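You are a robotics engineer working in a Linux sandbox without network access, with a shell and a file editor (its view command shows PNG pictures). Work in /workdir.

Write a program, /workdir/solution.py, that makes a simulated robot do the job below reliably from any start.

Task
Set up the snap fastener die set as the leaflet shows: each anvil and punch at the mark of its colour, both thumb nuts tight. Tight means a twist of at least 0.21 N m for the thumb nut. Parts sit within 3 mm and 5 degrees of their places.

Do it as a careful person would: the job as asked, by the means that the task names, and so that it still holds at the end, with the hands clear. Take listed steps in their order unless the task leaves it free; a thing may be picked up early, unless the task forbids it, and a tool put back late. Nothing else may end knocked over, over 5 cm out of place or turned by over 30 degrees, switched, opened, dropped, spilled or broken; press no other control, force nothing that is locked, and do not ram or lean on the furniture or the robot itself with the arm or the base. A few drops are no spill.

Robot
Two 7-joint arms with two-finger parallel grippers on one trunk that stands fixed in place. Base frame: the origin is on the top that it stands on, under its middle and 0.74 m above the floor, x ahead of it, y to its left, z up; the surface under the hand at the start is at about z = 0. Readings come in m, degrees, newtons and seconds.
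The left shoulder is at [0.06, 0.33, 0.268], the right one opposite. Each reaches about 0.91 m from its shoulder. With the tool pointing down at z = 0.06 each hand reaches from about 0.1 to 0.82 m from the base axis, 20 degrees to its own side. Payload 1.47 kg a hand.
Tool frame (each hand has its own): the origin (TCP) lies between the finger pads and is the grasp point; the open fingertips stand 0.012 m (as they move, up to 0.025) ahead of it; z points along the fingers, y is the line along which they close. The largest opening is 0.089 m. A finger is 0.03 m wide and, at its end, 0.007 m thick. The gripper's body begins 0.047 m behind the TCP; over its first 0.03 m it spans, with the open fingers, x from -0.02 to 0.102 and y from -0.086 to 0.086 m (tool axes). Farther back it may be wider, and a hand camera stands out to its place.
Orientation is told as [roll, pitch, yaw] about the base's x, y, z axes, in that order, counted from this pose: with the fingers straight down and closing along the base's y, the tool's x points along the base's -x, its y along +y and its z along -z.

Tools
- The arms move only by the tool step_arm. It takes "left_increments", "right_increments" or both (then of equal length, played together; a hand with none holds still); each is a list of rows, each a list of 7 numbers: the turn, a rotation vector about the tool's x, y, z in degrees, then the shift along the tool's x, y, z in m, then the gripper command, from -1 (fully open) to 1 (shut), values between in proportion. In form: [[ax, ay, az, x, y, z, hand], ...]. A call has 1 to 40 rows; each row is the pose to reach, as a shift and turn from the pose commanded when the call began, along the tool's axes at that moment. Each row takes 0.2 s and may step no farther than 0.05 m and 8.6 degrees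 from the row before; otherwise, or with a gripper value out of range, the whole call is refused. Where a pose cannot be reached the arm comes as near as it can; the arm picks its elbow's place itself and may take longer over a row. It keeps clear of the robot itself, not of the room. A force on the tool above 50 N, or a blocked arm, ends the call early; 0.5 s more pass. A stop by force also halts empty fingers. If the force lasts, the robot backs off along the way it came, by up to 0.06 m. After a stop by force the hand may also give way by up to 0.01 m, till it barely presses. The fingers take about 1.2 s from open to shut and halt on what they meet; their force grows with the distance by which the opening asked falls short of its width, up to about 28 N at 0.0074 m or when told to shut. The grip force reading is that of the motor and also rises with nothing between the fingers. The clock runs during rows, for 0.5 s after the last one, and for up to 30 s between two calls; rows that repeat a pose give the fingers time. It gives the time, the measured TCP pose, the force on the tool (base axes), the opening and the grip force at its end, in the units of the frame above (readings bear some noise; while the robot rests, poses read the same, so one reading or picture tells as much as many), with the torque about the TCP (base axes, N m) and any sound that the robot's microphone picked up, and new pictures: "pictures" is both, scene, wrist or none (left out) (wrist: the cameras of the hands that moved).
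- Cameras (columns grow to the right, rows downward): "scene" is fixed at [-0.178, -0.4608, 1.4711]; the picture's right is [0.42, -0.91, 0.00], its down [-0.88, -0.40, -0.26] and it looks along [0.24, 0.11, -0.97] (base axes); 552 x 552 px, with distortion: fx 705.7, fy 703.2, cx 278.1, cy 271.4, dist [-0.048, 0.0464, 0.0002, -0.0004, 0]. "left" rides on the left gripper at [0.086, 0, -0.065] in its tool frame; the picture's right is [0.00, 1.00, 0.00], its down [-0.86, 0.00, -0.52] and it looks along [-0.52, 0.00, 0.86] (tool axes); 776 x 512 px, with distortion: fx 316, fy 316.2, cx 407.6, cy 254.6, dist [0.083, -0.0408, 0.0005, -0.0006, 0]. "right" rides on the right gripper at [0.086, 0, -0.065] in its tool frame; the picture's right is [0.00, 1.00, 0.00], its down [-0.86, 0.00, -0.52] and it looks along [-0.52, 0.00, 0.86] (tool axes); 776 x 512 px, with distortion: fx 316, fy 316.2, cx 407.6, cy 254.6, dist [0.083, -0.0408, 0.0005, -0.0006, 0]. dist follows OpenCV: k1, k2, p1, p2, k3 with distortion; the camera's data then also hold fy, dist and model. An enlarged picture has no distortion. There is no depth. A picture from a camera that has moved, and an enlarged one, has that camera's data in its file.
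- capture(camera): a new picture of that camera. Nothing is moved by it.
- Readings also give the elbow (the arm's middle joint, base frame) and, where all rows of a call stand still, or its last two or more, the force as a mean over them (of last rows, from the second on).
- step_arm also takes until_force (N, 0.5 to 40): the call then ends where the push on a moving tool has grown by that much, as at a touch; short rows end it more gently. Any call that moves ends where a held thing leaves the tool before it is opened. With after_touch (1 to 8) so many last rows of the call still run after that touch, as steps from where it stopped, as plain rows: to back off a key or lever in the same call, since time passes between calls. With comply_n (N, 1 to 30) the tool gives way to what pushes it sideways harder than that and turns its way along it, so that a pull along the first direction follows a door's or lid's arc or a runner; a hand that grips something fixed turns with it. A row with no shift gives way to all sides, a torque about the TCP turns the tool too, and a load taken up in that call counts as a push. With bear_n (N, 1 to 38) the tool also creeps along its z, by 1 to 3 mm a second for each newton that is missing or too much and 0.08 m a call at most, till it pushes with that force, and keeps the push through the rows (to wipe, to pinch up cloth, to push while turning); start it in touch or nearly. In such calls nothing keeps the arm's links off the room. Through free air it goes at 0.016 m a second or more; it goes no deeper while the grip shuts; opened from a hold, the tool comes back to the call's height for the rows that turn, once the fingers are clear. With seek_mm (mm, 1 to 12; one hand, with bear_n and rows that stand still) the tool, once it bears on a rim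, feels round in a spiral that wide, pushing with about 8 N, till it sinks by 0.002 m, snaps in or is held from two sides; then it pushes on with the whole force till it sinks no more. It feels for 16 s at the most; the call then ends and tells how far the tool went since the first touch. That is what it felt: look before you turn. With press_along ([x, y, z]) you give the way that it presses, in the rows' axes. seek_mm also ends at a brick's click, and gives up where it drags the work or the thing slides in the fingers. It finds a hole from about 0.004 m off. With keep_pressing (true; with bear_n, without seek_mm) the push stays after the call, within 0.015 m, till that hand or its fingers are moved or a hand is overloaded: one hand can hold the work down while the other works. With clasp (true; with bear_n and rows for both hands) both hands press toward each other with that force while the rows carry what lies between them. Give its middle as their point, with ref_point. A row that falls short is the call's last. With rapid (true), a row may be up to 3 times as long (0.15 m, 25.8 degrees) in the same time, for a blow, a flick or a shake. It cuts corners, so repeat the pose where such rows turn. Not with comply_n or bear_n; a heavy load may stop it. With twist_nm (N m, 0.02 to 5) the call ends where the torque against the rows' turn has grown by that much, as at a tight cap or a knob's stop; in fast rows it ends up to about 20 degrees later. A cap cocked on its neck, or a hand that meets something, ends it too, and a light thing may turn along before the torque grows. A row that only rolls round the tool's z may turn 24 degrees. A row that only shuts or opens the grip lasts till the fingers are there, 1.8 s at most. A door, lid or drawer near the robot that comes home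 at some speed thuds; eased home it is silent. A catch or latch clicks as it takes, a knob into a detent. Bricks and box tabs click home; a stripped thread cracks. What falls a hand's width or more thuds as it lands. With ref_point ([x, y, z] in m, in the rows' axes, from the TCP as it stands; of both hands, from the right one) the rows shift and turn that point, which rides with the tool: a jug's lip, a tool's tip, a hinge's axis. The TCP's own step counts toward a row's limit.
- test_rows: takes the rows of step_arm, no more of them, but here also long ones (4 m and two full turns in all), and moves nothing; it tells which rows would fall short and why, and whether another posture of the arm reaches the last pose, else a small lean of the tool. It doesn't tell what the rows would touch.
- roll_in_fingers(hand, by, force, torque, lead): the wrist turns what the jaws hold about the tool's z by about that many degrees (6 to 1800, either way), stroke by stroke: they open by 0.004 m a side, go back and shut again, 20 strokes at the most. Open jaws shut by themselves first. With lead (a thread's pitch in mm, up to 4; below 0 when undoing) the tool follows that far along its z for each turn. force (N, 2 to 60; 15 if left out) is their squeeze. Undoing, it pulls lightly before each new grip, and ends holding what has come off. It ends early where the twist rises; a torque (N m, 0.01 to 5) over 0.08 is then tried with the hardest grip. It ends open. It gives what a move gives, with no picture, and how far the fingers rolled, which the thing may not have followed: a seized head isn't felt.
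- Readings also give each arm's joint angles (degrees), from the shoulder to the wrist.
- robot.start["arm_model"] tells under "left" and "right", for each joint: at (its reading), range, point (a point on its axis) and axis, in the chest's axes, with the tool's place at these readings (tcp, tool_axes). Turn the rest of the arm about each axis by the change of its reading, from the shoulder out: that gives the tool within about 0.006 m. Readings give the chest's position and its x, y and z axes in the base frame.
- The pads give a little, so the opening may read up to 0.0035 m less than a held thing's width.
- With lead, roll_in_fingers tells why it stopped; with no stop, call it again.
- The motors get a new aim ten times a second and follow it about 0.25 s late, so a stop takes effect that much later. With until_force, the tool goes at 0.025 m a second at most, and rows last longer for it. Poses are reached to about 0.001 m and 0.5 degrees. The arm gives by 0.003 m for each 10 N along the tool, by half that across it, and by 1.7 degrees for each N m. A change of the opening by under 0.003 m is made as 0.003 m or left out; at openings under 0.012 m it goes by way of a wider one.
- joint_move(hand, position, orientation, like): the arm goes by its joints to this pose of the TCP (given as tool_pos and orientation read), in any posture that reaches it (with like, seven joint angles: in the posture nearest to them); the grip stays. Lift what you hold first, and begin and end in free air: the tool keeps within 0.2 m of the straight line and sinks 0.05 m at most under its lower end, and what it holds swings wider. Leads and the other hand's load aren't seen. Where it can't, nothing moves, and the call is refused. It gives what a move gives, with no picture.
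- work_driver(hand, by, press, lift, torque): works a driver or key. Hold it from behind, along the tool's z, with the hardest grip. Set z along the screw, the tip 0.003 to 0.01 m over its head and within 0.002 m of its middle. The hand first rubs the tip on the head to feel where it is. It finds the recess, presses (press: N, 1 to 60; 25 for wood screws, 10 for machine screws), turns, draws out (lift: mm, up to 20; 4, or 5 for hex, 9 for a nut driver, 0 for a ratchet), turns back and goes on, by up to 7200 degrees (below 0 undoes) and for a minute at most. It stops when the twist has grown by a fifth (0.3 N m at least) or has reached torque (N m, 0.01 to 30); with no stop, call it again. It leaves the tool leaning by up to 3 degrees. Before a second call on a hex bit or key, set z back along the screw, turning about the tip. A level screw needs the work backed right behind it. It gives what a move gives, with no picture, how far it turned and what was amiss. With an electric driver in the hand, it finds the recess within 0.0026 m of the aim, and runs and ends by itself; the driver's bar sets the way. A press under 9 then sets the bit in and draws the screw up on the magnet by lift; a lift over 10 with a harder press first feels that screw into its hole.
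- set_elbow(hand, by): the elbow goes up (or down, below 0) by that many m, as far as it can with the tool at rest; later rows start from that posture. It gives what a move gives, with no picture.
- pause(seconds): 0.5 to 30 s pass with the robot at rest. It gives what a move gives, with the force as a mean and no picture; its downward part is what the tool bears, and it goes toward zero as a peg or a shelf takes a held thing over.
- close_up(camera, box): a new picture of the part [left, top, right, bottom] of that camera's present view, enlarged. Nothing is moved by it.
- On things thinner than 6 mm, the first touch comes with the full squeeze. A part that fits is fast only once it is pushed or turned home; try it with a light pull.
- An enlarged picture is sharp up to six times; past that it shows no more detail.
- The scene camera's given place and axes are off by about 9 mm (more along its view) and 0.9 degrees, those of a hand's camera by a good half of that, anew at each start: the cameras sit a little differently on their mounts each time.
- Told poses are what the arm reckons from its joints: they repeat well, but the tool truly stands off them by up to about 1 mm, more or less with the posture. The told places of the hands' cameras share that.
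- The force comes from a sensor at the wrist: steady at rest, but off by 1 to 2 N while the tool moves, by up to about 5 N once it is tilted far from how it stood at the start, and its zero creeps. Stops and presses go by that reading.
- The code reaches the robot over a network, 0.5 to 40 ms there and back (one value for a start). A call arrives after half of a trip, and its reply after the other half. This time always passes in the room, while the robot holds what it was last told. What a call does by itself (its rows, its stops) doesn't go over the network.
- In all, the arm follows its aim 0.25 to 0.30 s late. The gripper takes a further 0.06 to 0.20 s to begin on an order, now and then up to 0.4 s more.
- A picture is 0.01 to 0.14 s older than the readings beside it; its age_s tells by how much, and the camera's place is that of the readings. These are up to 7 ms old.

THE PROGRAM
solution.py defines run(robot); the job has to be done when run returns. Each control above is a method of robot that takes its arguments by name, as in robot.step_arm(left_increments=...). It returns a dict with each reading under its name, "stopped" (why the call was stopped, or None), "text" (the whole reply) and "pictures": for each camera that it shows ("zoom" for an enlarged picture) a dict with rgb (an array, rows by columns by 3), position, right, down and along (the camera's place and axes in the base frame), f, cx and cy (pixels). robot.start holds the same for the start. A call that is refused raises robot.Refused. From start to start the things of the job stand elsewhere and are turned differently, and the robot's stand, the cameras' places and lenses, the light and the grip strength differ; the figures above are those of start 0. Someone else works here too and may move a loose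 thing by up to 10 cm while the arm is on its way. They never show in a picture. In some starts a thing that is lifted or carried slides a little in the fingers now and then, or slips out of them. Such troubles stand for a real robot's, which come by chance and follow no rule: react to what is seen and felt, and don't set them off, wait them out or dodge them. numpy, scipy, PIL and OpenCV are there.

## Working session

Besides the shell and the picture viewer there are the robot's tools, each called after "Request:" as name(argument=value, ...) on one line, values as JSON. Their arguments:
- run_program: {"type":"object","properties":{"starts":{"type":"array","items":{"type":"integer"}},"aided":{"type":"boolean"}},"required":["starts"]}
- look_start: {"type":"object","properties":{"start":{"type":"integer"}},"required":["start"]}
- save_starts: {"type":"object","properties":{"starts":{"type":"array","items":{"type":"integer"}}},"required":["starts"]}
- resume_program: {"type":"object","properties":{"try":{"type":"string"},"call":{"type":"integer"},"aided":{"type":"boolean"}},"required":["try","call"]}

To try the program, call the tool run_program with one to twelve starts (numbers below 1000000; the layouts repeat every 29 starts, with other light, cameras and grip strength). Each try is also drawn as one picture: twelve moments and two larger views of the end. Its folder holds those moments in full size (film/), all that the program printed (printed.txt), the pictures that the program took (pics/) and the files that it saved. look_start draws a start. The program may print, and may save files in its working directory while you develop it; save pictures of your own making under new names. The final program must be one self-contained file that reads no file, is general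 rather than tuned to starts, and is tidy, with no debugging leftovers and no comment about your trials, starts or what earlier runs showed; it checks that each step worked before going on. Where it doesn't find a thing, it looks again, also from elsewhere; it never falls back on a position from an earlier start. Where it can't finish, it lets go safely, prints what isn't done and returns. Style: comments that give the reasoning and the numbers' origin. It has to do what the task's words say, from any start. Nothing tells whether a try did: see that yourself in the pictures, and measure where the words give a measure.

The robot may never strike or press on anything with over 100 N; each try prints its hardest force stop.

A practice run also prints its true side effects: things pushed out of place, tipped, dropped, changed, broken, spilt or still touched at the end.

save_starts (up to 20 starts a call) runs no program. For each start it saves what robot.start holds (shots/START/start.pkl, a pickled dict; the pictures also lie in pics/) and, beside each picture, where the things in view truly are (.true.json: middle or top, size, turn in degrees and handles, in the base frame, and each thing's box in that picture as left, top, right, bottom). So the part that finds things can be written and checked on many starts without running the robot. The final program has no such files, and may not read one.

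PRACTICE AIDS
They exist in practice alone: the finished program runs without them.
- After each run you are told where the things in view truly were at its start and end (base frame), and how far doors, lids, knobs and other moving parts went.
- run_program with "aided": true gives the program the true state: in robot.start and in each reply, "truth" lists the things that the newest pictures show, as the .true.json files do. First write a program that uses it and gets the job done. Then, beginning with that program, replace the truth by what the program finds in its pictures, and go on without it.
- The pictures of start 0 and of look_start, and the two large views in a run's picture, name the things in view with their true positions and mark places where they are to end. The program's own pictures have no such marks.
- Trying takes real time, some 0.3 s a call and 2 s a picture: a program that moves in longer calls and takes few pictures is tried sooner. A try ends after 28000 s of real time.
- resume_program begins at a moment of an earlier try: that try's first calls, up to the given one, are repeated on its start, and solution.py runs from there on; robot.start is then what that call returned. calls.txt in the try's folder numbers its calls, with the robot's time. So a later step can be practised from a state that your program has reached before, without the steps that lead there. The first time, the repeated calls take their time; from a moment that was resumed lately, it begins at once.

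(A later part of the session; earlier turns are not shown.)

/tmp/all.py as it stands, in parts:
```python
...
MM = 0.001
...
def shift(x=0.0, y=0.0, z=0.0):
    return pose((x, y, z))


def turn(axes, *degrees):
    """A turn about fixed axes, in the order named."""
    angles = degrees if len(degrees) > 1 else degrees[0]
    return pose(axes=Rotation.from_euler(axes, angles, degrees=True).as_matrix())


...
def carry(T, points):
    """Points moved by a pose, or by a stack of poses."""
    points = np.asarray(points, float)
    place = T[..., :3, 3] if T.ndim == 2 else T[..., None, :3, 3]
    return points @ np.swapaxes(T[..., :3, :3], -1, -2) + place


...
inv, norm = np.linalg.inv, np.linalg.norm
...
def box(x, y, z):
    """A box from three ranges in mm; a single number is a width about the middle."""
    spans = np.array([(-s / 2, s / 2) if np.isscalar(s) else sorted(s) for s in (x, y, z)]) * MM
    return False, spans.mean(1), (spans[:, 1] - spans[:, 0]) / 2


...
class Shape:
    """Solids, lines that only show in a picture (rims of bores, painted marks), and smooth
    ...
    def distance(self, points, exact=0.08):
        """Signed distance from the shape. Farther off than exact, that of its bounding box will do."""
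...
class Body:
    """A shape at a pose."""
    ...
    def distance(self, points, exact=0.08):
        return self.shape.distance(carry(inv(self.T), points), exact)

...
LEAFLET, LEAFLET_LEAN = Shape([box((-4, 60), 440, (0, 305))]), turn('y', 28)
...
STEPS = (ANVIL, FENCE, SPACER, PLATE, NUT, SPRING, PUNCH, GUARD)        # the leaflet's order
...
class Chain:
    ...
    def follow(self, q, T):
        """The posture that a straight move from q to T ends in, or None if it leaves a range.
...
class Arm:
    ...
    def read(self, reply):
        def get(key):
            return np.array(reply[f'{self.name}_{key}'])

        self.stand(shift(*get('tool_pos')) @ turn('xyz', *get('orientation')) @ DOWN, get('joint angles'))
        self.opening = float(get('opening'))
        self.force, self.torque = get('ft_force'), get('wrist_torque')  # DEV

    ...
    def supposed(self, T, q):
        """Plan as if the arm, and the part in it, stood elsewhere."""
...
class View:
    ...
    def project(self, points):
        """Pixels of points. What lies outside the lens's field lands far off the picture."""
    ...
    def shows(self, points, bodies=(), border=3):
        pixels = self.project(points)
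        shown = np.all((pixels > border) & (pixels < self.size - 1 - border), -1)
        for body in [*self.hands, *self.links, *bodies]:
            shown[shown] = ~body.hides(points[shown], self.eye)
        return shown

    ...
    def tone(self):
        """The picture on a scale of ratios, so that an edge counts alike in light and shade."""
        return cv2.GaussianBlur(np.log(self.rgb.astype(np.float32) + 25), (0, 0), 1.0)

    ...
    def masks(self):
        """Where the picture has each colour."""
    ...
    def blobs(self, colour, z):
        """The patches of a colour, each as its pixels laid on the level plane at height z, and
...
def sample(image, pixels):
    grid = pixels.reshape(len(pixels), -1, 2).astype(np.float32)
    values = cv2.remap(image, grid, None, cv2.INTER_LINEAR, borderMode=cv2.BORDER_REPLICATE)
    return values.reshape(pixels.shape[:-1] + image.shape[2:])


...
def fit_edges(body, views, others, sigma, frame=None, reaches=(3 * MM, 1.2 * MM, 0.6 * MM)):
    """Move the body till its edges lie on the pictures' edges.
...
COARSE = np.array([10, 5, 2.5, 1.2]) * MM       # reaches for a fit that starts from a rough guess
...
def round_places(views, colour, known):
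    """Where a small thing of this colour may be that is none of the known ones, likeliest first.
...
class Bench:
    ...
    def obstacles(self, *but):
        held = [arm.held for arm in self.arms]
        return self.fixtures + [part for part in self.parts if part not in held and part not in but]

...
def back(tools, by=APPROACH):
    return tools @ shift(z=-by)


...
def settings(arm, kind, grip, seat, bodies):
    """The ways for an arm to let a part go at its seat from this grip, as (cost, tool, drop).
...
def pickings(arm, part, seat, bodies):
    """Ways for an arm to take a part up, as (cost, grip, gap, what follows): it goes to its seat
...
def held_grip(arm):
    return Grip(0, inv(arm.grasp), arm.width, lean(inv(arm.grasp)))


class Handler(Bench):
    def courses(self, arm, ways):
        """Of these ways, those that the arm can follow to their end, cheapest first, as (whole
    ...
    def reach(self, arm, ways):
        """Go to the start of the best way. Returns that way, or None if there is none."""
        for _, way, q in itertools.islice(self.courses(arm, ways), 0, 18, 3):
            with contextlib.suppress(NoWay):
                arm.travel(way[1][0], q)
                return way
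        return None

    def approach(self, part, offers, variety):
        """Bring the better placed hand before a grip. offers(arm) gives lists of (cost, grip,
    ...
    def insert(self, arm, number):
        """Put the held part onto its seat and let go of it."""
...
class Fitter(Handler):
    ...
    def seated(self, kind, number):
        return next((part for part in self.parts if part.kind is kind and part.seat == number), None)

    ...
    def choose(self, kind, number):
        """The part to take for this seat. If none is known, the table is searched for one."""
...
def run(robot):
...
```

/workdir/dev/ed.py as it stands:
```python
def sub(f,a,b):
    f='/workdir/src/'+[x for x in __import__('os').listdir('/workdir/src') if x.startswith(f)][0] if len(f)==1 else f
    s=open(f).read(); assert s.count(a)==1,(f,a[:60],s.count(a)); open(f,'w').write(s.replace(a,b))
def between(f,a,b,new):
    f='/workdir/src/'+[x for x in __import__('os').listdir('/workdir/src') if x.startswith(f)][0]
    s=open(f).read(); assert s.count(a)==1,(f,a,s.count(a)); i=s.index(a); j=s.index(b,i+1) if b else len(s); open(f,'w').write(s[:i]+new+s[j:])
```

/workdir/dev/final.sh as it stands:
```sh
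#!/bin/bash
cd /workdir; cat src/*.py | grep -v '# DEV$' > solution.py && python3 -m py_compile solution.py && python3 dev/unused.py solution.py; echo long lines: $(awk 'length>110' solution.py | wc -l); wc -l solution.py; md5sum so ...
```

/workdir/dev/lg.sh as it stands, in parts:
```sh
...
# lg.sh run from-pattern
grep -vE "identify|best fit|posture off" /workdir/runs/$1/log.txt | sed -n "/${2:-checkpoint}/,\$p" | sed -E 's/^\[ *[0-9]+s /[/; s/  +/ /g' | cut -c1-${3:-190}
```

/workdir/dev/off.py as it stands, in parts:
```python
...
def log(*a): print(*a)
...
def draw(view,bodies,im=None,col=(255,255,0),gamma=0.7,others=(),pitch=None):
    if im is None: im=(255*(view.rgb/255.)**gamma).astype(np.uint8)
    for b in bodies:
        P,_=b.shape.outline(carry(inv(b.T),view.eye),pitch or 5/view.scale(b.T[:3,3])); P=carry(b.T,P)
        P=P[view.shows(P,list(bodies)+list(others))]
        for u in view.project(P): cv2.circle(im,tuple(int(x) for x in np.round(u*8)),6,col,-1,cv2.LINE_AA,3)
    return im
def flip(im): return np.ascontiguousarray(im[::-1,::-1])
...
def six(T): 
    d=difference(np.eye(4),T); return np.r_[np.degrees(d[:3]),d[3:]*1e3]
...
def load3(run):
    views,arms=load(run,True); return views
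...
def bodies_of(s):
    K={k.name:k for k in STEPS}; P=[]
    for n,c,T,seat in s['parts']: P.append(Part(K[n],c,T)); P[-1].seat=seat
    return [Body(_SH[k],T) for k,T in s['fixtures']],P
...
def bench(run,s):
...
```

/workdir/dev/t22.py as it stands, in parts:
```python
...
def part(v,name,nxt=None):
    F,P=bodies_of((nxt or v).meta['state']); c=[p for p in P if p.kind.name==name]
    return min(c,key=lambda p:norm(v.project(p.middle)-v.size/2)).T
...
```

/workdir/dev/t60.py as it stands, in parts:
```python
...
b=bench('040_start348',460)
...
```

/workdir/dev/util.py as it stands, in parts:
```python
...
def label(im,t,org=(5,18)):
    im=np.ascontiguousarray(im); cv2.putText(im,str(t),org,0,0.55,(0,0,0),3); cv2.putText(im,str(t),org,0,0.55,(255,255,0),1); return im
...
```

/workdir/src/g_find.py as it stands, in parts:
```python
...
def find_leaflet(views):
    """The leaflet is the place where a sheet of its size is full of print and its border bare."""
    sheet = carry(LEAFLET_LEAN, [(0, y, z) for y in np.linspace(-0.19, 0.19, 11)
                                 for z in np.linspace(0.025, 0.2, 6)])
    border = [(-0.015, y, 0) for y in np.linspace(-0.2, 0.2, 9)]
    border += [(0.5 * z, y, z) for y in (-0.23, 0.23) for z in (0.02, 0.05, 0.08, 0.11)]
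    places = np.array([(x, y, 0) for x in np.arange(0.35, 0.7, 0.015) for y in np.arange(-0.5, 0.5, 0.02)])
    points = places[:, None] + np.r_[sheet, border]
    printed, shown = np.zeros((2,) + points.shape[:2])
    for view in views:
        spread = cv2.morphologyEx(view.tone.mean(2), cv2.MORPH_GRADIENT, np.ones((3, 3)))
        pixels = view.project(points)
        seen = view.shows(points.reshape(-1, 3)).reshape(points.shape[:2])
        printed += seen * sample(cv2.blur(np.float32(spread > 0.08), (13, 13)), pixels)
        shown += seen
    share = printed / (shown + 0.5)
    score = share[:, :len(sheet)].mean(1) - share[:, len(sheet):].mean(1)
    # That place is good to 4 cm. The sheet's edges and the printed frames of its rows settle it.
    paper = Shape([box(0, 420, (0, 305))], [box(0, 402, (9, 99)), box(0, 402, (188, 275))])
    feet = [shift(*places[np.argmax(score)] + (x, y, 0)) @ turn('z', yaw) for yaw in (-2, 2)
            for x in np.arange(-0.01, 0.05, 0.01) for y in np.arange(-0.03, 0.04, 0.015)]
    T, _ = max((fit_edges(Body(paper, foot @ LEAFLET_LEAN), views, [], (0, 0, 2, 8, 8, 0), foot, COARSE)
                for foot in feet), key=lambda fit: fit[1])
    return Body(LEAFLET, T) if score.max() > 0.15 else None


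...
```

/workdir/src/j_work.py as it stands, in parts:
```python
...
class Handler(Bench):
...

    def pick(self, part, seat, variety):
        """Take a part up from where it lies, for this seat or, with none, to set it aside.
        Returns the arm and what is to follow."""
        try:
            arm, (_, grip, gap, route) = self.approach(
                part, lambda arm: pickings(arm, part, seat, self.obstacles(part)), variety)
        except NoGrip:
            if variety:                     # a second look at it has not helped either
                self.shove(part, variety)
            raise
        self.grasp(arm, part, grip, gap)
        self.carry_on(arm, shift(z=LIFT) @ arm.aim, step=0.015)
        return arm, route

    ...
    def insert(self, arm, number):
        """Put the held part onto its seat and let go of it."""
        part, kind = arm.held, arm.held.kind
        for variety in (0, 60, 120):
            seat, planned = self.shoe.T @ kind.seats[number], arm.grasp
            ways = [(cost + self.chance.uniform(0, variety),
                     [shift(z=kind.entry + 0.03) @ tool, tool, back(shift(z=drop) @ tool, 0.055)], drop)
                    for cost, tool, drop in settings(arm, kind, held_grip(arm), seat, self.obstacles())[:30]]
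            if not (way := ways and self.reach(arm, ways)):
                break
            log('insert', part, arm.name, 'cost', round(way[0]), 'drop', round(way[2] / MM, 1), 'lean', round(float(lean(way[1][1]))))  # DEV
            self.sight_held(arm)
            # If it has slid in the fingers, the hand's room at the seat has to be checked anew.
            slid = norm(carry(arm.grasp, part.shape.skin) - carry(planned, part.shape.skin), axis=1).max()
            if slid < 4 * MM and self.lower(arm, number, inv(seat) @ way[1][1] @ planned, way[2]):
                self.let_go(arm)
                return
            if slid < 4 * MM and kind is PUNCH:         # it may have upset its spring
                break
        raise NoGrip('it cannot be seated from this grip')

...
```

```bash
cd /workdir && sed -E 's/  +/ /g; s/^\[ *[0-9]+s /[/' runs/041_start318/log.txt | grep -E "black|Stuck|TROUBLE|gone" | cut -c1-200 | head -50
```

```text
[c73 #29] identify black [('pillar spacer', 0.89, 0), ('pillar spacer', 0.88, 0), ('pillar spacer', 0.88, 0), ('pillar spacer', 0.79, 0), ('pillar spacer', 0.64, 1), ('pillar spacer', 0.41, 7)]
[c73 #29] examine black [ 0.17 -0.44 0.02] [array([ 0.17, -0.44, 0.02])] black pillar spacer
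[c85 #35] identify black [('pillar spacer', 0.16, 45), ('pillar spacer', 0.16, 56), ('pillar spacer', 0.15, 89), ('pillar spacer', 0.14, 90), ('pillar spacer', 0.14, 91), ('pillar spacer', 0.1, 54)]
[c85 #35] examine black [0.3 0.03 0.03] [array([0.31, 0.04, 0.03])] None
[c117 #49] identify black [('pillar spacer', -0.3, 0), ('pillar spacer', -0.3, 18), ('pillar spacer', -0.3, 18), ('pillar spacer', -0.3, 18), ('pillar spacer', -0.3, 18), ('pillar spacer', -0.3, 18)]
[c117 #49] examine black [0.29 0.51 0.07] [] None
[c121 #51] identify black [('pillar spacer', -0.3, 54), ('pillar spacer', -0.3, 54), ('pillar spacer', -0.3, 54), ('pillar spacer', -0.3, 90), ('pillar spacer', -0.3, 72), ('pillar spacer', -0.3, 72)]
[c121 #51] examine black [0.29 0.51 0.1 ] [] None
[c125 #53] identify black [('pillar spacer', -0.9, 82), ('pillar spacer', -0.91, 98), ('pillar spacer', -0.98, 83), ('pillar spacer', -1.16, 90), ('pillar spacer', -1.16, 72), ('pillar spacer', -1.19,
[c125 #53] examine black [0.36 0.24 0.01] [] None
[c130 #55] identify black [('pillar spacer', 0.06, 61), ('pillar spacer', -0.24, 38), ('pillar spacer', -0.25, 38), ('pillar spacer', -0.25, 53), ('pillar spacer', -0.27, 56), ('pillar spacer', -1.2, 
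[c130 #55] examine black [0.17 0.64 0.01] [] None
[c239 #72] pick black pillar spacer right direct cost 162 slant 30 width 22 gap 0.007 lean 30 [(536, 'left'), (253, 'right')]
[c241 #73] hover black pillar spacer score 0.98 moved [-0.83 0.39 0.01] turned [0.47 0.37 0. ]
[c246 #73] insert black pillar spacer right cost 75 drop 0.0 lean 30
[c247 #74] held black pillar spacer score 0.98 change [ 0.05 0.46 -0.02 0.27 0.34 -0.01]
[c250 #75] held black pillar spacer score 0.86 change [ 0. 0.22 -0.01 -0.24 -0.36 0.27]
[c256 #76] seated black pillar spacer 0.99 [ 0.17 0.16 0. 0.44 0.07 -0.18] True
[c283 #85] identify black [('pillar spacer', 0.1, 83), ('pillar spacer', 0.1, 96), ('pillar spacer', 0.08, 80), ('pillar spacer', 0.06, 78), ('pillar spacer', -0.04, 85), ('pillar spacer', -0.04, 95)]
[c283 #85] examine black [0.36 0.17 0.07] [] None
[c287 #87] identify black [('pillar spacer', -0.1, 57), ('pillar spacer', -0.11, 57), ('pillar spacer', -0.13, 7), ('pillar spacer', -0.14, 33), ('pillar spacer', -0.15, 11), ('pillar spacer', -0.18, 
[c287 #87] examine black [0.28 0.01 0.11] [] None
[c291 #89] identify black [('pillar spacer', 0.02, 92), ('pillar spacer', -0.1, 82), ('pillar spacer', -1.03, 100), ('pillar spacer', -1.08, 87), ('pillar spacer', -1.08, 85), ('pillar spacer', -1.09,
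[c291 #89] examine black [0.36 0.24 0. ] [array([0.36, 0.23, 0.01])] None
[c295 #91] identify black [('pillar spacer', 0.15, 90), ('pillar spacer', 0.04, 96), ('pillar spacer', -0.03, 49), ('pillar spacer', -0.05, 88), ('pillar spacer', -0.07, 88), ('pillar spacer', -0.08, 
[c295 #91] examine black [0.17 0.65 0.01] [] None
[c299 #93] identify black [('pillar spacer', 0.18, 93), ('pillar spacer', 0.15, 87), ('pillar spacer', -0.01, 78), ('pillar spacer', -0.06, 55), ('pillar spacer', -0.09, 50), ('pillar spacer', -0.17, 
[c299 #93] examine black [0.27 0.57 0.01] [] None
[c320 #102] identify black [('pillar spacer', 0.26, 56), ('pillar spacer', 0.2, 98), ('pillar spacer', 0.18, 93), ('pillar spacer', 0.18, 51), ('pillar spacer', 0.18, 62), ('pillar spacer', 0.17, 101)
[c320 #102] examine black [ 0.29 -0.19 0.02] [] None
[c325 #104] identify black [('pillar spacer', 0.09, 90), ('pillar spacer', 0.09, 90), ('pillar spacer', 0.07, 80), ('pillar spacer', 0.05, 88), ('pillar spacer', 0.05, 92), ('pillar spacer', -0.04, 79
[c325 #104] examine black [0.09 0.55 0.01] [] None
[c329 #106] identify black [('pillar spacer', -0.3, 18), ('pillar spacer', -0.3, 72), ('pillar spacer', -0.3, 36), ('pillar spacer', -0.3, 72), ('pillar spacer', -0.3, 54), ('pillar spacer', -0.3, 36)
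[c329 #106] examine black [0.16 0.52 0.09] [] None
[c333 #108] identify black [('pillar spacer', 0.16, 102), ('pillar spacer', 0.15, 79), ('pillar spacer', 0.14, 77), ('pillar spacer', 0.13, 66), ('pillar spacer', 0.13, 83), ('pillar spacer', 0.11, 97
[c333 #108] examine black [0.16 0.63 0.01] [] None
[c337 #110] identify black [('pillar spacer', 0.09, 88), ('pillar spacer', 0.09, 93), ('pillar spacer', 0.09, 86), ('pillar spacer', 0.08, 95), ('pillar spacer', 0.06, 80), ('pillar spacer', 0.04, 97)
[c337 #110] examine black [0.26 0.56 0.01] [] None
[c364 #119] identify black [('pillar spacer', 0.05, 60), ('pillar spacer', -0.87, 7), ('pillar spacer', -0.87, 36), ('pillar spacer', -0.88, 26), ('pillar spacer', -0.88, 64), ('pillar spacer', -0.89,
[c364 #119] examine black [0.3 0.03 0.03] [] None
[c371 #121] identify black [('pillar spacer', -0.88, 64), ('pillar spacer', -0.88, 81), ('pillar spacer', -0.94, 94), ('pillar spacer', -0.95, 85), ('pillar spacer', -1.15, 70), ('pillar spacer', -1.1
[c371 #121] examine black [0.36 0.23 0.01] [] None
[c375 #123] identify black [('pillar spacer', -0.09, 65), ('pillar spacer', -0.21, 36), ('pillar spacer', -0.92, 91), ('pillar spacer', -0.92, 89), ('pillar spacer', -1.13, 62), ('pillar spacer', -1.1
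[c375 #123] examine black [0.36 0.2 0.01] [] None
[c379 #125] identify black [('pillar spacer', 0.13, 96), ('pillar spacer', 0.09, 79), ('pillar spacer', 0.08, 96), ('pillar spacer', 0.08, 85), ('pillar spacer', 0.06, 93), ('pillar spacer', -0.0, 85)
[c379 #125] examine black [0.18 0.65 0.01] [] None
[c383 #127] identify black [('pillar spacer', 0.08, 91), ('pillar spacer', 0.08, 89), ('pillar spacer', 0.05, 90), ('pillar spacer', -0.01, 88), ('pillar spacer', -0.1, 71), ('pillar spacer', -0.21, 3
[c383 #127] examine black [0.29 0.57 0.01] [] None
[c405 #136] identify black [('pillar spacer', 0.18, 72), ('pillar spacer', 0.17, 24), ('pillar spacer', 0.17, 63), ('pillar spacer', 0.15, 75), ('pillar spacer', 0.14, 60), ('pillar spacer', 0.13, 77)
[c405 #136] examine black [ 0.29 -0.17 0.06] [] None
```

```bash
cd /workdir && sed -E 's/  +/ /g; s/^\[ *[0-9]+s /[/' runs/041_start377/log.txt | sed -n '/checkpoint [0-9]* finger guard/,$p' | cut -c1-150 | head -60
```

```text
[c551 #122] == checkpoint 551 finger guard 0
[c556 #122] pick yellow finger guard left direct cost 15 slant 0 width 5 gap 0.007 lean 0 [(102, 'left'), (219, 'right')]
[c558 #123] hover yellow finger guard score 1.0 moved [ 0.13 -0.31 -0.3 ] turned [0.01 0.01 0.03]
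[c562 #123] TROUBLE yellow finger guard it cannot be seated from this grip ~~~~~~~~~~~^^^^^^^^^^^^^
[c562 #123] == checkpoint 562 trouble
[c582 #127] best fit yellow 0.87 1 [ -0.23 0.07 179.49 375.66 140.38 5.86]
[c582 #127] == checkpoint 582 finger guard 0
[c584 #127] pick yellow finger guard left direct cost 100 slant 0 width 5 gap 0.007 lean 0 [(222, 'left'), (343, 'right')]
[c586 #128] hover yellow finger guard score 0.99 moved [-0.08 -0.83 -0.03] turned [ 0.45 -0.17 0.04]
[c590 #128] TROUBLE yellow finger guard it cannot be seated from this grip ~~~~~~~~~~~^^^^^^^^^^^^^
[c590 #128] == checkpoint 590 trouble
[c609 #132] best fit yellow 0.81 1 [ -0.1 -0.06 179.26 375.43 140.66 6.03]
[c609 #132] == checkpoint 609 finger guard 0
[c611 #132] pick yellow finger guard left direct cost 18 slant 0 width 5 gap 0.007 lean 0 [(190, 'left'), (405, 'right')]
[c613 #133] hover yellow finger guard score 0.99 moved [ 0.2 0.04 -0.27] turned [-0.18 0.08 0.11]
[c617 #133] TROUBLE yellow finger guard it cannot be seated from this grip ~~~~~~~~~~~^^^^^^^^^^^^^
[c617 #133] == checkpoint 617 trouble
[c637 #137] best fit yellow 0.82 1 [ 0.13 -0.12 179.56 375.41 139.56 5.97]
[c637 #137] == checkpoint 637 finger guard 0
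[c644 #137] pick yellow finger guard right direct cost 123 slant 20 width 5 gap 0.007 lean 20 [(365, 'left'), (319, 'right')]
[c646 #138] hover yellow finger guard score 0.9 moved [-1.09 0.58 -0.24] turned [-0.56 0.5 0.15]
[c654 #138] insert yellow finger guard right cost 53 drop 0.0 lean 20
[c655 #139] fit 1 0.93 [0.94] [ 0.02 -0.31 0.32 -0.17 0.6 -0.01] 
[c655 #139] held yellow finger guard score 0.94 change [-0.09 -0.31 0.31 -0.07 0.58 -0.06]
[c658 #140] fit 1 0.83 [0.84] [ 0. 0.05 0.09 -0.05 0.02 -0.03] 
[c667 #141] fit 1 0.58 [0.36 0.87] [ 0.09 0.33 -0.01 -1.35 -0.23 0.34] 
[c667 #141] fit 105 0.72 [0.68 0.97] [ 0.03 0.38 0.06 -0.77 -0.37 7.26] 
[c667 #141] held yellow finger guard score 0.97 change [ 0.01 0.38 0.07 -3.3 -0.37 6.56]
[c667 #141] shoe 0.94 [ 0. -0. -0.01 -0.24 -0.23 0.05]
[c669 #141] down: height -0.1 drop 0.0 off [-0.05 0.36] force [-0.6 -1.5 2.1] [ 0.09 -0.05 0.05]
[c676 #143] seated yellow finger guard 0.95 [ 0.06 -0.25 0.04 0.31 -0.09 0.11] True
[c682 #145] END []
```

```bash
cd /workdir && cat > dev/t63.py <<'EOF'
from off import *
V=load3('041_start318'); P=np.array([0.464,-0.108,0.02])
tiles=[]
for i,v in enumerate(V):
    if v.tag=='whole':
        u=v.project(P)
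        if v.shows(P[None],border=12)[0]:
            x,y=np.round(u).astype(int)
            pad=lambda im:cv2.copyMakeBorder(im,40,40,40,40,cv2.BORDER_CONSTANT)
            c=pad(v.rgb)[y:y+80,x:x+80]; m=pad(v.masks['black'])[y:y+80,x:x+80]
            bal=cv2.GaussianBlur(v.rgb.astype(np.float32),(0,0),0.7)[y,x]/v.arm.white
            print(i,v.arm.name,u.round(),v.rgb[y,x],v.arm.white,bal,m.sum(),[round(a/MM**2) for p,a in v.blobs('black',0.012) if norm(p.mean(0)-P)<0.03])
            tiles.append(label(cv2.resize(np.vstack([c,np.dstack([m*255]*3)]),None,fx=1.5,fy=1.5,interpolation=cv2.INTER_NEAREST),i))
    if len(tiles)==10: break
cv2.imwrite('/workdir/view/v.png',np.hstack(tiles)[...,::-1])
EOF
cd dev && python3 t63.py
```

```text
0 left [325. 372.] [27 28 24] [152. 148. 128.] [0.18 0.19 0.19] 621 [739]
5 left [301. 255.] [52 53 52] [152. 148. 128.] [0.33 0.35 0.4 ] 379 [577]
6 left [93. 19.] [41 41 37] [152. 148. 128.] [0.27 0.28 0.29] 963 [717]
7 left [ 55. 313.] [44 45 40] [152. 148. 128.] [0.29 0.3  0.31] 880 [822]
8 right [375. 366.] [37 37 33] [176. 170. 145.] [0.22 0.22 0.24] 624 [706]
13 right [512. 399.] [40 40 36] [176. 170. 145.] [0.23 0.23 0.25] 713 [805]
16 right [513. 220.] [59 61 60] [176. 170. 145.] [0.33 0.35 0.4 ] 424 [559]
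76 right [312. 253.] [59 62 60] [176. 170. 145.] [0.32 0.35 0.39] 395 [583]
77 left [89. 17.] [41 41 37] [152. 148. 128.] [0.26 0.27 0.28] 978 [715]
78 left [133. 408.] [37 38 35] [152. 148. 128.] [0.25 0.26 0.27] 802 [859]
```

View /workdir/view/v.png

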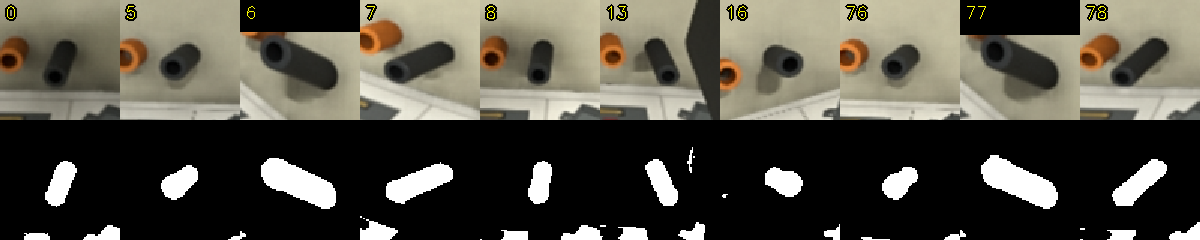

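```bash
cd /workdir && cat > dev/t64.py <<'EOF'
from off import *
V=load3('041_start318'); P=np.array([0.464,-0.108,0.02])
W=[v for v in V[:20] if v.tag=='whole']
for i in (20,76,84):
    F,Ps=bodies_of(V[i].meta['state'])
    print(i,[(k,six(T).round(0).tolist()) for k,T in V[i].meta['state']['fixtures'] if k=='LEAFLET'],[(str(b) if isinstance(b,Part) else 'fix',round(float(b.distance(P[None])[0]),3)) for b in F+Ps if b.distance(P[None])<0.05])
print(round_places(W,'black',F))
ims=[flip(draw(v,[F[2]])) for v in (V[5],V[16])]
cv2.imwrite('/workdir/view/v.png',cv2.resize(np.hstack(ims),None,fx=.8,fy=.8)[...,::-1])
EOF
cd dev && python3 t64.py; sed -E 's/  +/ /g; s/^\[ *[0-9]+s /[/' ../runs/041_start318/log.txt | grep -E "examine" | grep -v None | cut -c1-200 | head -30
```

```text
20 [('LEAFLET', [1.0, 28.0, -3.0, 457.0, -66.0, -0.0])] [('fix', -0.002)]
76 [('LEAFLET', [1.0, 28.0, -3.0, 457.0, -66.0, -0.0])] [('fix', -0.002)]
84 [('LEAFLET', [1.0, 28.0, -3.0, 457.0, -66.0, -0.0])] [('fix', -0.002)]
[array([ 0.17, -0.44,  0.02]), array([0.3 , 0.03, 0.03]), array([0.29, 0.51, 0.07]), array([0.29, 0.51, 0.1 ]), array([0.36, 0.24, 0.01]), array([0.17, 0.64, 0.01])]
[c65 #25] examine yellow [ 0.24 -0.49 0.01] [array([ 0.24, -0.49, 0.01])] yellow thumb nut
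[c69 #27] examine orange [ 0.25 -0.44 0.01] [array([ 0.26, -0.44, 0.01])] orange urethane spring
[c73 #29] examine black [ 0.17 -0.44 0.02] [array([ 0.17, -0.44, 0.02])] black pillar spacer
[c77 #31] examine yellow [ 0.19 -0.37 0.01] [array([ 0.19, -0.37, 0.01])] yellow thumb nut
[c81 #33] examine orange [ 0.27 -0.36 0.01] [array([ 0.26, -0.36, 0.01])] orange urethane spring
[c89 #37] examine blue [0.19 0.05 0.02] [array([0.19, 0.05, 0.02])] blue anvil
[c97 #39] examine red [0.04 0.11 0.01] [array([0.04, 0.12, 0.02])] red anvil
[c101 #41] examine red [0.35 0.13 0.06] [array([0.35, 0.13, 0.06])] red punch
[c105 #43] examine green [0.35 0.19 0.05] [array([0.35, 0.2 , 0.05])] green punch
[c109 #45] examine green [0.17 0.26 0.01] [array([0.17, 0.26, 0.02])] green anvil
[c113 #47] examine blue [0.21 0.31 0.02] [array([0.21, 0.31, 0.01])] blue punch
```

View /workdir/view/v.png

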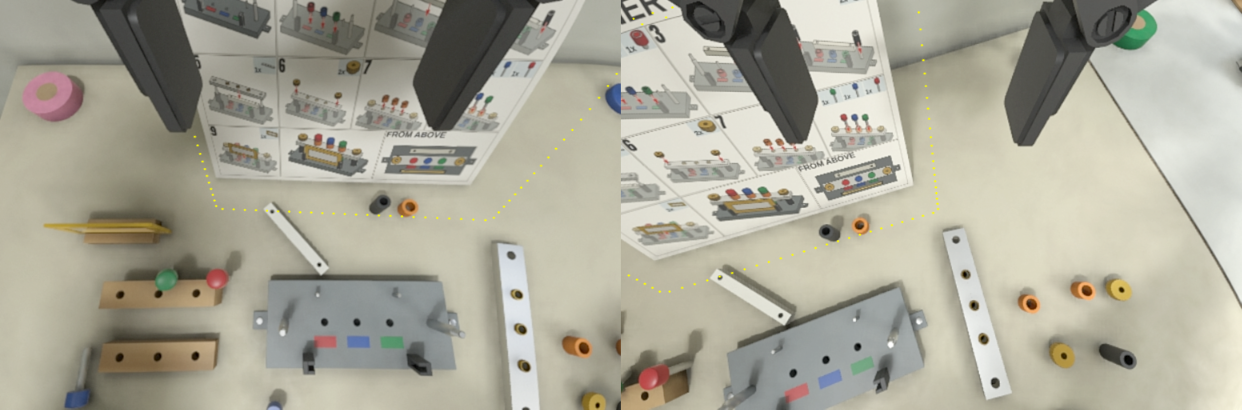

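```bash
cd /workdir && nproc && cat > dev/t65.py <<'EOF'
import os
os.environ['OMP_NUM_THREADS']='1';os.environ['OPENBLAS_NUM_THREADS']='1'
from off import *
from multiprocessing import Pool
cv2.setNumThreads(1)
def one(run):
    try:
        V=load3(run)
    except Exception as e: return f'{run} {e}'
    views=[v for v in V[:24] if v.tag=='whole' and v.meta['state'] and any(k=='UNSEEN' for k,_ in v.meta['state']['fixtures'])]
    if len(views)<6: return None
    sheet = carry(LEAFLET_LEAN, [(0, y, z) for y in np.linspace(-0.19, 0.19, 11) for z in np.linspace(0.025, 0.2, 6)])
    border = [(-0.015, y, 0) for y in np.linspace(-0.2, 0.2, 9)]
    border += [(0.5 * z, y, z) for y in (-0.23, 0.23) for z in (0.02, 0.05, 0.08, 0.11)]
    places = np.array([(x, y, 0) for x in np.arange(0.35, 0.7, 0.015) for y in np.arange(-0.5, 0.5, 0.02)])
    points = places[:, None] + np.r_[sheet, border]
    printed, shown = np.zeros((2,) + points.shape[:2])
    for view in views:
        spread = cv2.morphologyEx(view.tone.mean(2), cv2.MORPH_GRADIENT, np.ones((3, 3)))
        pixels = view.project(points)
        seen = view.shows(points.reshape(-1, 3)).reshape(points.shape[:2])
        printed += seen * sample(cv2.blur(np.float32(spread > 0.08), (13, 13)), pixels)
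        shown += seen
    share = printed / (shown + 0.5)
    score = share[:, :len(sheet)].mean(1) - share[:, len(sheet):].mean(1)
    paper = Shape([box(0, 420, (0, 305))], [box(0, 402, (9, 99)), box(0, 402, (188, 275))])
    t=time.time(); p0=places[np.argmax(score)]
    feet = [shift(*p0 + (x, y, 0)) @ turn('z', yaw) for yaw in (-2, 2) for x in np.arange(-0.04, 0.11, 0.01) for y in np.arange(-0.045, 0.05, 0.015)]
    fits=sorted((fit_edges(Body(paper, foot @ LEAFLET_LEAN), views, [], (0, 0, 2, 8, 8, 0), foot, COARSE) for foot in feet), key=lambda f:-f[1])
    T,s=fits[0]; far=[f for f in fits if abs(f[0][0,3]-T[0,3])>0.012][0]
    used=[T for v in V for k,T in v.meta['state']['fixtures'] if k=='LEAFLET'][0]
    return f'{run[-12:]} rough {score.max():.2f} best {s:.2f} at {np.round(T[:2,3]*1e3)} yaw {six(T@inv(LEAFLET_LEAN))[2]:.1f} rough off {np.round((T[:2,3]-p0[:2])*1e3)} used off {np.round((T-used)[:2,3]*1e3)} | other {far[1]:.2f} {np.round((far[0]-T)[0,3]*1e3)} {time.time()-t:.0f}s'
runs=sorted(os.path.basename(os.path.dirname(f)) for f in glob.glob('/workdir/runs/04*/views.pkl')+glob.glob('/workdir/runs/036*/views.pkl'))
with Pool(os.cpu_count()) as p:
    for r in p.imap(one,runs):
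        if r: print(r,flush=True)
EOF
cd dev && timeout 570 python3 t65.py
```

```text
2
036_start298 rough 0.33 best 0.85 at [471. -51.] yaw 2.8 rough off [16.  9.] used off [0. 0.] | other 0.57 30.0 24s
036_start301 rough 0.37 best 0.84 at [515. 184.] yaw 1.8 rough off [15.  4.] used off [0. 0.] | other 0.71 15.0 22s
036_start302 rough 0.33 best 0.88 at [517.  -7.] yaw -3.0 rough off [17. -7.] used off [0. 0.] | other 0.75 14.0 25s
040_start303 rough 0.36 best 0.78 at [485. 131.] yaw 1.6 rough off [-0. -9.] used off [0. 0.] | other 0.70 13.0 26s
040_start304 rough 0.33 best 0.89 at [ 511. -193.] yaw -0.8 rough off [-4.  7.] used off [0. 0.] | other 0.58 53.0 22s
040_start305 rough 0.34 best 0.84 at [ 500. -217.] yaw -1.2 rough off [-0.  3.] used off [0. 0.] | other 0.65 13.0 21s
040_start306 rough 0.35 best 0.88 at [520. -39.] yaw 0.7 rough off [20.  1.] used off [0. 0.] | other 0.65 14.0 20s
040_start307 rough 0.36 best 0.69 at [509.  49.] yaw 0.2 rough off [24. 29.] used off [0. 0.] | other 0.60 16.0 20s
040_start308 rough 0.34 best 0.75 at [507. -13.] yaw -2.0 rough off [7. 7.] used off [0. 0.] | other 0.70 13.0 25s
040_start309 rough 0.30 best 0.79 at [529. -81.] yaw -1.7 rough off [14. -1.] used off [0. 0.] | other 0.67 14.0 23s
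040_start348 rough 0.37 best 0.81 at [ 468. -199.] yaw 4.3 rough off [ 13. -19.] used off [0. 0.] | other 0.64 16.0 23s
041_start310 rough 0.34 best 0.83 at [521. -57.] yaw 1.8 rough off [21.  3.] used off [0. 0.] | other 0.68 13.0 23s
041_start311 rough 0.32 best 0.88 at [536.  32.] yaw 1.0 rough off [21. 12.] used off [0. 0.] | other 0.71 12.0 22s
041_start312 rough 0.37 best 0.92 at [ 524. -105.] yaw -1.4 rough off [24. -5.] used off [0. 0.] | other 0.67 15.0 23s
041_start313 rough 0.30 best 0.94 at [520.  77.] yaw 0.0 rough off [35. 17.] used off [0. 0.] | other 0.59 36.0 25s
041_start314 rough 0.38 best 0.88 at [ 474. -123.] yaw 0.7 rough off [19. -3.] used off [0. 0.] | other 0.63 30.0 25s
041_start315 rough 0.36 best 0.82 at [528. -30.] yaw 0.5 rough off [ -2. -30.] used off [0. 0.] | other 0.60 19.0 24s
041_start316 rough 0.36 best 0.86 at [480. -10.] yaw 2.1 rough off [ 25. -30.] used off [0. 0.] | other 0.61 13.0 25s
041_start317 rough 0.32 best 0.76 at [531. -10.] yaw -2.5 rough off [31. 10.] used off [0. 0.] | other 0.72 14.0 22s
041_start318 rough 0.30 best 0.90 at [512. -51.] yaw -1.9 rough off [72. 49.] used off [55. 15.] | other 0.69 14.0 26s
041_start377 rough 0.36 best 0.80 at [ 467. -199.] yaw 4.4 rough off [ 12. -19.] used off [0. 0.] | other 0.63 13.0 23s
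```

```bash
cd /workdir && cat > /tmp/e.py <<'EOF'
import sys; sys.path.insert(0,'dev')
from ed import *
sub('g',"""    # That place is good to 4 cm. The sheet's edges and the printed frames of its rows settle it.
""","""    # That place is good to 4 cm, but parts that stand before the sheet pass for print and draw it
    # nearer. The sheet's edges and the printed frames of its rows settle it.
""")
sub('g',"for x in np.arange(-0.01, 0.05, 0.01) for y in np.arange(-0.03, 0.04, 0.015)]","for x in np.arange(-0.03, 0.115, 0.01) for y in np.arange(-0.06, 0.065, 0.015)]")
between('j','    def pick(self, part, seat, variety):','        except NoGrip:\n            if variety:','''    def seatings(self, arm, part, grip, seat, variety=0):
        """The ways for an arm to bring a part down on its seat from this grip, and to draw back."""
        return [(cost + self.chance.uniform(0, variety),
                 [shift(z=part.kind.entry + 0.03) @ tool, tool, back(shift(z=drop) @ tool, 0.055)], drop)
                for cost, tool, drop in settings(arm, part.kind, grip, seat, self.obstacles(part))[:30]]

    def pick(self, part, seat, variety):
        """Take a part up from where it lies, for this seat or, with none, to set it aside.
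        Returns the arm and what is to follow."""
        def offers(arm):
            """The pickings, less those at whose slant this arm finds no posture at the seat."""
            seats = {}
            for batch in pickings(arm, part, seat, self.obstacles(part)):
                for _, grip, _, route in batch:
                    if route == 'direct' and grip.slant not in seats:
                        with arm.other.supposed(*arm.other.parked):
                            seats[grip.slant] = any(self.courses(arm, self.seatings(arm, part, grip, seat)))
                yield [offer for offer in batch if offer[3] != 'direct' or seats[offer[1].slant]]

        try:
            arm, (_, grip, gap, route) = self.approach(part, offers, variety)
''')
sub('j','''            ways = [(cost + self.chance.uniform(0, variety),
                     [shift(z=kind.entry + 0.03) @ tool, tool, back(shift(z=drop) @ tool, 0.055)], drop)
                    for cost, tool, drop in settings(arm, kind, held_grip(arm), seat, self.obstacles())[:30]]
            if not (way := ways and self.reach(arm, ways)):
''','''            if not (way := self.reach(arm, self.seatings(arm, part, held_grip(arm), seat, variety))):
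''')
EOF
python3 /tmp/e.py; sed -E 's/  +/ /g; s/^\[ *[0-9]+s /[/' runs/041_start310/log.txt | sed -n '/checkpoint [0-9]* anvil/,/checkpoint [0-9]* cloth/p' | grep -v " fit " | cut -c1-150 | head -60
```

```text
[c113 #49] == checkpoint 113 anvil 0
[c115 #49] pick green anvil left direct cost 300 slant 40 width 22 gap 0.007 lean 40 [(361, 'left'), (412, 'right')]
[c117 #50] hover green anvil score 0.66 moved [-0.03 0.54 -0.15] turned [ 0.04 -0.09 0. ]
[c124 #50] insert green anvil left cost 123 drop 1.8 lean 40
[c125 #51] held green anvil score 0.72 change [ 0.03 0.26 -0.03 -0.15 -0.06 0.66]
[c128 #52] held green anvil score 0.55 change [-0.05 -0.02 0.04 0.23 -0.09 -0.23]
[c128 #52] shoe 0.89 [ 0. 0. 0.01 -0.08 0.53 0.6 ]
[c130 #52] down: height 2.0 drop 1.8 off [ 0.07 -0.48] force [-0.1 -0.3 -0.1] [0.04 0. 0. ]
[c134 #53] seated green anvil 0.89 [-0.11 0.25 0. 0.13 -0.5 -0.37] True
[c134 #53] == checkpoint 134 anvil 1
[c141 #53] pick blue anvil right direct cost 307 slant 60 width 22 gap 0.007 lean 2 [(429, 'left'), (425, 'right')]
[c143 #54] hover blue anvil score 0.58 moved [ 0.03 -0.61 -0.22] turned [ 0.07 -2.77 -0.83]
[c152 #54] insert blue anvil right cost 174 drop 1.8 lean 60
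[c153 #55] held blue anvil score 0.7 change [ 0.02 -3.65 0.04 3.43 -0.52 -0.97]
[c156 #56] held blue anvil score 0.62 change [-0.02 0.19 -0.03 0.25 0.23 0.07]
[c156 #56] shoe 0.88 [ 0. 0. -0.02 1.05 -0.14 0.35]
[c158 #56] down: height 7.7 drop 1.8 off [ 0.37 -0.48] force [ 0.3 -0.6 0.5] [-0.03 -0.07 -0.03]
[c159 #56] seek: height 7.2 off [-7.73 3.72] force [-1.6 -1.4 7.2] [ 0.05 0.13 -0.02]
[c160 #56] TROUBLE blue anvil it cannot be seated from this grip ~~~~~~~~~~~^^^^^^^^^^^^^
[c160 #56] == checkpoint 160 trouble
[c179 #61] identify blue [('anvil', 0.77, 0), ('anvil', 0.75, 0), ('anvil', 0.74, 0), ('anvil', 0.72, 0), ('anvil', 0.41, 25), ('anvil', 0.27, 28)]
[c179 #61] examine blue [ 0.42 -0.21 0.02] [array([ 0.42, -0.21, 0.02])] blue anvil
[c179 #61] == checkpoint 179 anvil 2
[c183 #61] pick red anvil right direct cost 60 slant 0 width 22 gap 0.007 lean 0 [(313, 'left'), (112, 'right')]
[c185 #62] hover red anvil score 0.79 moved [ 1.14 -0.69 -0.59] turned [-0.1 0.13 0. ]
[c188 #62] TROUBLE red anvil the fingers missed it ~~~~~~~~~~^^^^^^^^^^^^^^^^^^^^^^
[c188 #62] == checkpoint 188 trouble
[c199 #64] identify red [('anvil', 0.0, 0), ('anvil', 0.0, 18), ('anvil', 0.0, 18), ('anvil', 0.0, 18), ('anvil', 0.0, 18), ('anvil', 0.0, 18)]
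[c199 #64] examine red [0.15 0.11 0.02] [] None
[c227 #74] identify red [('anvil', 0.13, 129), ('anvil', 0.12, 81), ('anvil', 0.11, 103), ('anvil', 0.11, 82), ('anvil', 0.11, 53), ('anvil', 0.11, 10
[c227 #74] examine red [0.09 0.62 0.01] [] None
[c231 #76] identify red [('anvil', 0.14, 102), ('anvil', 0.14, 102), ('anvil', 0.13, 78), ('anvil', 0.09, 49), ('anvil', 0.09, 63), ('anvil', 0.07, 49
[c231 #76] examine red [0.2 0.56 0.01] [] None
[c237 #78] identify red [('anvil', 0.7, 179), ('anvil', 0.69, 179), ('anvil', 0.69, 179), ('anvil', 0.46, 2), ('anvil', 0.45, 1), ('anvil', 0.42, 2)]
[c237 #78] examine red [0.05 0.14 0.01] [array([0.05, 0.14, 0.01])] red anvil
[c237 #78] == checkpoint 237 anvil 1
[c242 #78] pick blue anvil right direct cost 60 slant 0 width 22 gap 0.007 lean 0 [(228, 'left'), (148, 'right')]
[c244 #79] hover blue anvil score 0.76 moved [-0.11 -0.54 -0.46] turned [-0.08 0.11 0. ]
[c249 #79] insert blue anvil right cost 34 drop 1.8 lean 0
[c250 #80] held blue anvil score 0.86 change [-0.09 -0.33 -0. -0.06 0.26 -0.29]
[c253 #81] held blue anvil score 0.79 change [-0.01 -0.17 -0. 0.29 -0.34 0.33]
[c253 #81] shoe 0.83 [ 0. 0. 0.02 0.28 -0.92 0.13]
[c255 #81] down: height 2.2 drop 1.8 off [-0.15 -0.14] force [-0.3 -0.4 0.1] [ 0.06 -0.05 -0.02]
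[c259 #82] seated blue anvil 1.0 [-0.29 0.09 0. 0.23 0.67 -0.19] True
[c259 #82] == checkpoint 259 anvil 2
[c265 #82] pick red anvil left handover cost 483 slant 150 width 10 gap 0.007 lean 30 [(647, 'left'), (695, 'right')]
[c267 #83] hover red anvil score 0.83 moved [-0.42 0.48 -1.02] turned [0.22 0.08 0. ]
[c272 #84] held red anvil score 0.95 change [-0.08 0.13 0.03 0.25 -0.18 0.16]
[c281 #84] posture off right [ 42.3 3.9 -44.8 141.9 71. 92.6 -42.6] [ 52.03 4.71 -54.76 141.9 71.51 93.49 -43. ]
[c282 #85] held red anvil score 0.96 change [-0.43 -0.59 0.24 1.4 -1.23 1.36]
[c282 #85] handover red anvil at [0.34 0. 0.19] leans 74.99999999999999 78.6570898686721 cost 23.037511911665042
[c284 #86] hover red anvil score 0.94 moved [-0.2 -0.68 -0.62] turned [-0.53 -0.03 0. ]
[c297 #86] insert red anvil right cost 51 drop 3.6 lean 0
[c298 #87] held red anvil score 0.76 change [-0.07 -0.26 -0. 0.14 -0.26 0.67]
[c301 #88] held red anvil score 0.71 change [-0.06 -0.06 -0. -0.03 0.27 -0.21]
[c301 #88] shoe 0.68 [ 0. 0. -0.03 0.58 -0.94 -0.18]
[c303 #88] down: height 3.7 drop 3.6 off [0.18 0.34] force [ 0.6 -0.4 -0.9] [ 0.05 0.09 -0.02]
[c307 #89] seated red anvil 0.99 [-0.13 0.04 -0. 0.4 0.9 0.59] True
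[c307 #89] == checkpoint 307 cloth fence 0
```

```bash
cd /workdir && cat > dev/t66.py <<'EOF'
import os,re
os.environ['OMP_NUM_THREADS']='1';os.environ['OPENBLAS_NUM_THREADS']='1'
from off import *
import off
from multiprocessing import Pool
class Done(Exception): pass
def one(run):
    L=open(f'/workdir/runs/{run}/log.txt').read().split('\n'); out=[]; same=0; ts=[]
    K={k.name:k for k in STEPS}
    for i,l in enumerate(L):
        m=re.search(r'== checkpoint (\d+) ([a-z ]+) (\d)$',l)
        if not m: continue
        b=bench(run,int(m[1])); kind,n=K[m[2]],int(m[3])
        old=next((x for x in L[i+1:i+4] if ' pick ' in x),None)
        if b.seated(kind,n) or not old: continue
        got=[]
        def lg(*a): got.append(' '.join(map(str,a))); raise Done
        off.log=lg
        b.use=lambda arm:arm
        for a in b.arms: a.set_opening=lambda o:None
        def reach(arm,ways):
            with arm.other.supposed(*arm.other.parked): return next(b.courses(arm,ways))[1]
        b.reach=reach
        t=time.time()
        try: b.pick(b.choose(kind,n),b.shoe.T@kind.seats[n],0)
        except Done: pass
        except Exception as e: got.append(repr(e))
        ts.append(time.time()-t); old=old.split('] ',1)[1]
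        key=lambda s:re.sub(r'cost \d+ ','',s.split(' width')[0])
        if key(old)==key(got[0]): same+=1
        else: out.append(f'  {m[1]} OLD {old[5:]}\n      NEW {got[0][5:]}')
    return f'{run} same {same} time {sum(ts):.0f} max {max(ts):.0f}\n'+'\n'.join(out)
with Pool(2) as p:
    for r in p.imap(one,['041_start377','040_start303','041_start314','041_start316']): print(r,flush=True)
EOF
cd dev && timeout 570 python3 t66.py
```

```text
041_start377 same 15 time 485 max 109
  551 OLD yellow finger guard left direct cost 15 slant 0 width 5 gap 0.007 lean 0 [(102, 'left'), (219, 'right')]
      NEW yellow finger guard left direct cost 109 slant 20 width 5 gap 0.007 lean 20 [(209, 'left'), (219, 'right')]
  582 OLD yellow finger guard left direct cost 100 slant 0 width 5 gap 0.007 lean 0 [(222, 'left'), (343, 'right')]
      NEW yellow finger guard left direct cost 62 slant 10 width 5 gap 0.007 lean 10 [(101, 'left'), (236, 'right')]
  609 OLD yellow finger guard left direct cost 18 slant 0 width 5 gap 0.007 lean 0 [(190, 'left'), (405, 'right')]
      NEW yellow finger guard left direct cost 62 slant 10 width 5 gap 0.007 lean 10 [(101, 'left'), (237, 'right')]
  637 OLD yellow finger guard right direct cost 123 slant 20 width 5 gap 0.007 lean 20 [(365, 'left'), (319, 'right')]
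      NEW yellow finger guard left direct cost 62 slant 10 width 5 gap 0.007 lean 10 [(97, 'left'), (237, 'right')]
040_start303 same 18 time 538 max 113
```

```bash
cd /workdir/dev && sed -e "s/ts.append(time.time()-t);/ts.append(time.time()-t); print(m[1],m[2],round(ts[-1]),round(sum(TS)),len(TS),flush=True); TS.clear();/" -e "s/^with Pool.*/TS=[]\n_o=Handler.seatings\ndef _s(self,arm,*a):\n    t=time.time(); w=_o(self,arm,*a); ok=any(self.courses(arm,w)); TS.append(time.time()-t)\n    if not ok: print('   no',arm.name,a[1].slant)\n    return w\nHandler.seatings=_s\none('040_start303')/" -e "/p.imap/d" t66.py > t67.py && timeout 570 python3 t67.py | tr '\n' ';'
```

```text
120 anvil 50 1 4;143 anvil 79 1 6;164 anvil 5 0 1;199 anvil 24 2 10;220 cloth fence 2 0 4;242 pillar spacer 9 0 2;261 pillar spacer 35 0 2;286 guide plate 2 0 4;314 thumb nut 7 1 4;335 thumb nut 7 1 3;387 urethane spring 10 0 2;408 urethane spring 95 2 7;431 urethane spring 5 1 3;457 punch 13 0 4;478 punch 15 0 1;508 punch 88 0 0;552 finger guard 5 0 2;611 finger guard 2 0 0;
```

```bash
cd /workdir && dev/final.sh && grep -n -i -E "DEV|log\(|checkpoint|truth|start [0-9]|open\(|pickle" solution.py | head; cp solution.py dev/final_v5.py; cp -r src src_bak42
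```

```text
unused def run
unused def __str__
undefined set()
long lines: 0
2241 solution.py
cb7be3f44246f15c6777db47573afd94  solution.py
843:        return cv2.GaussianBlur(np.log(self.rgb.astype(np.float32) + 25), (0, 0), 1.0)
```

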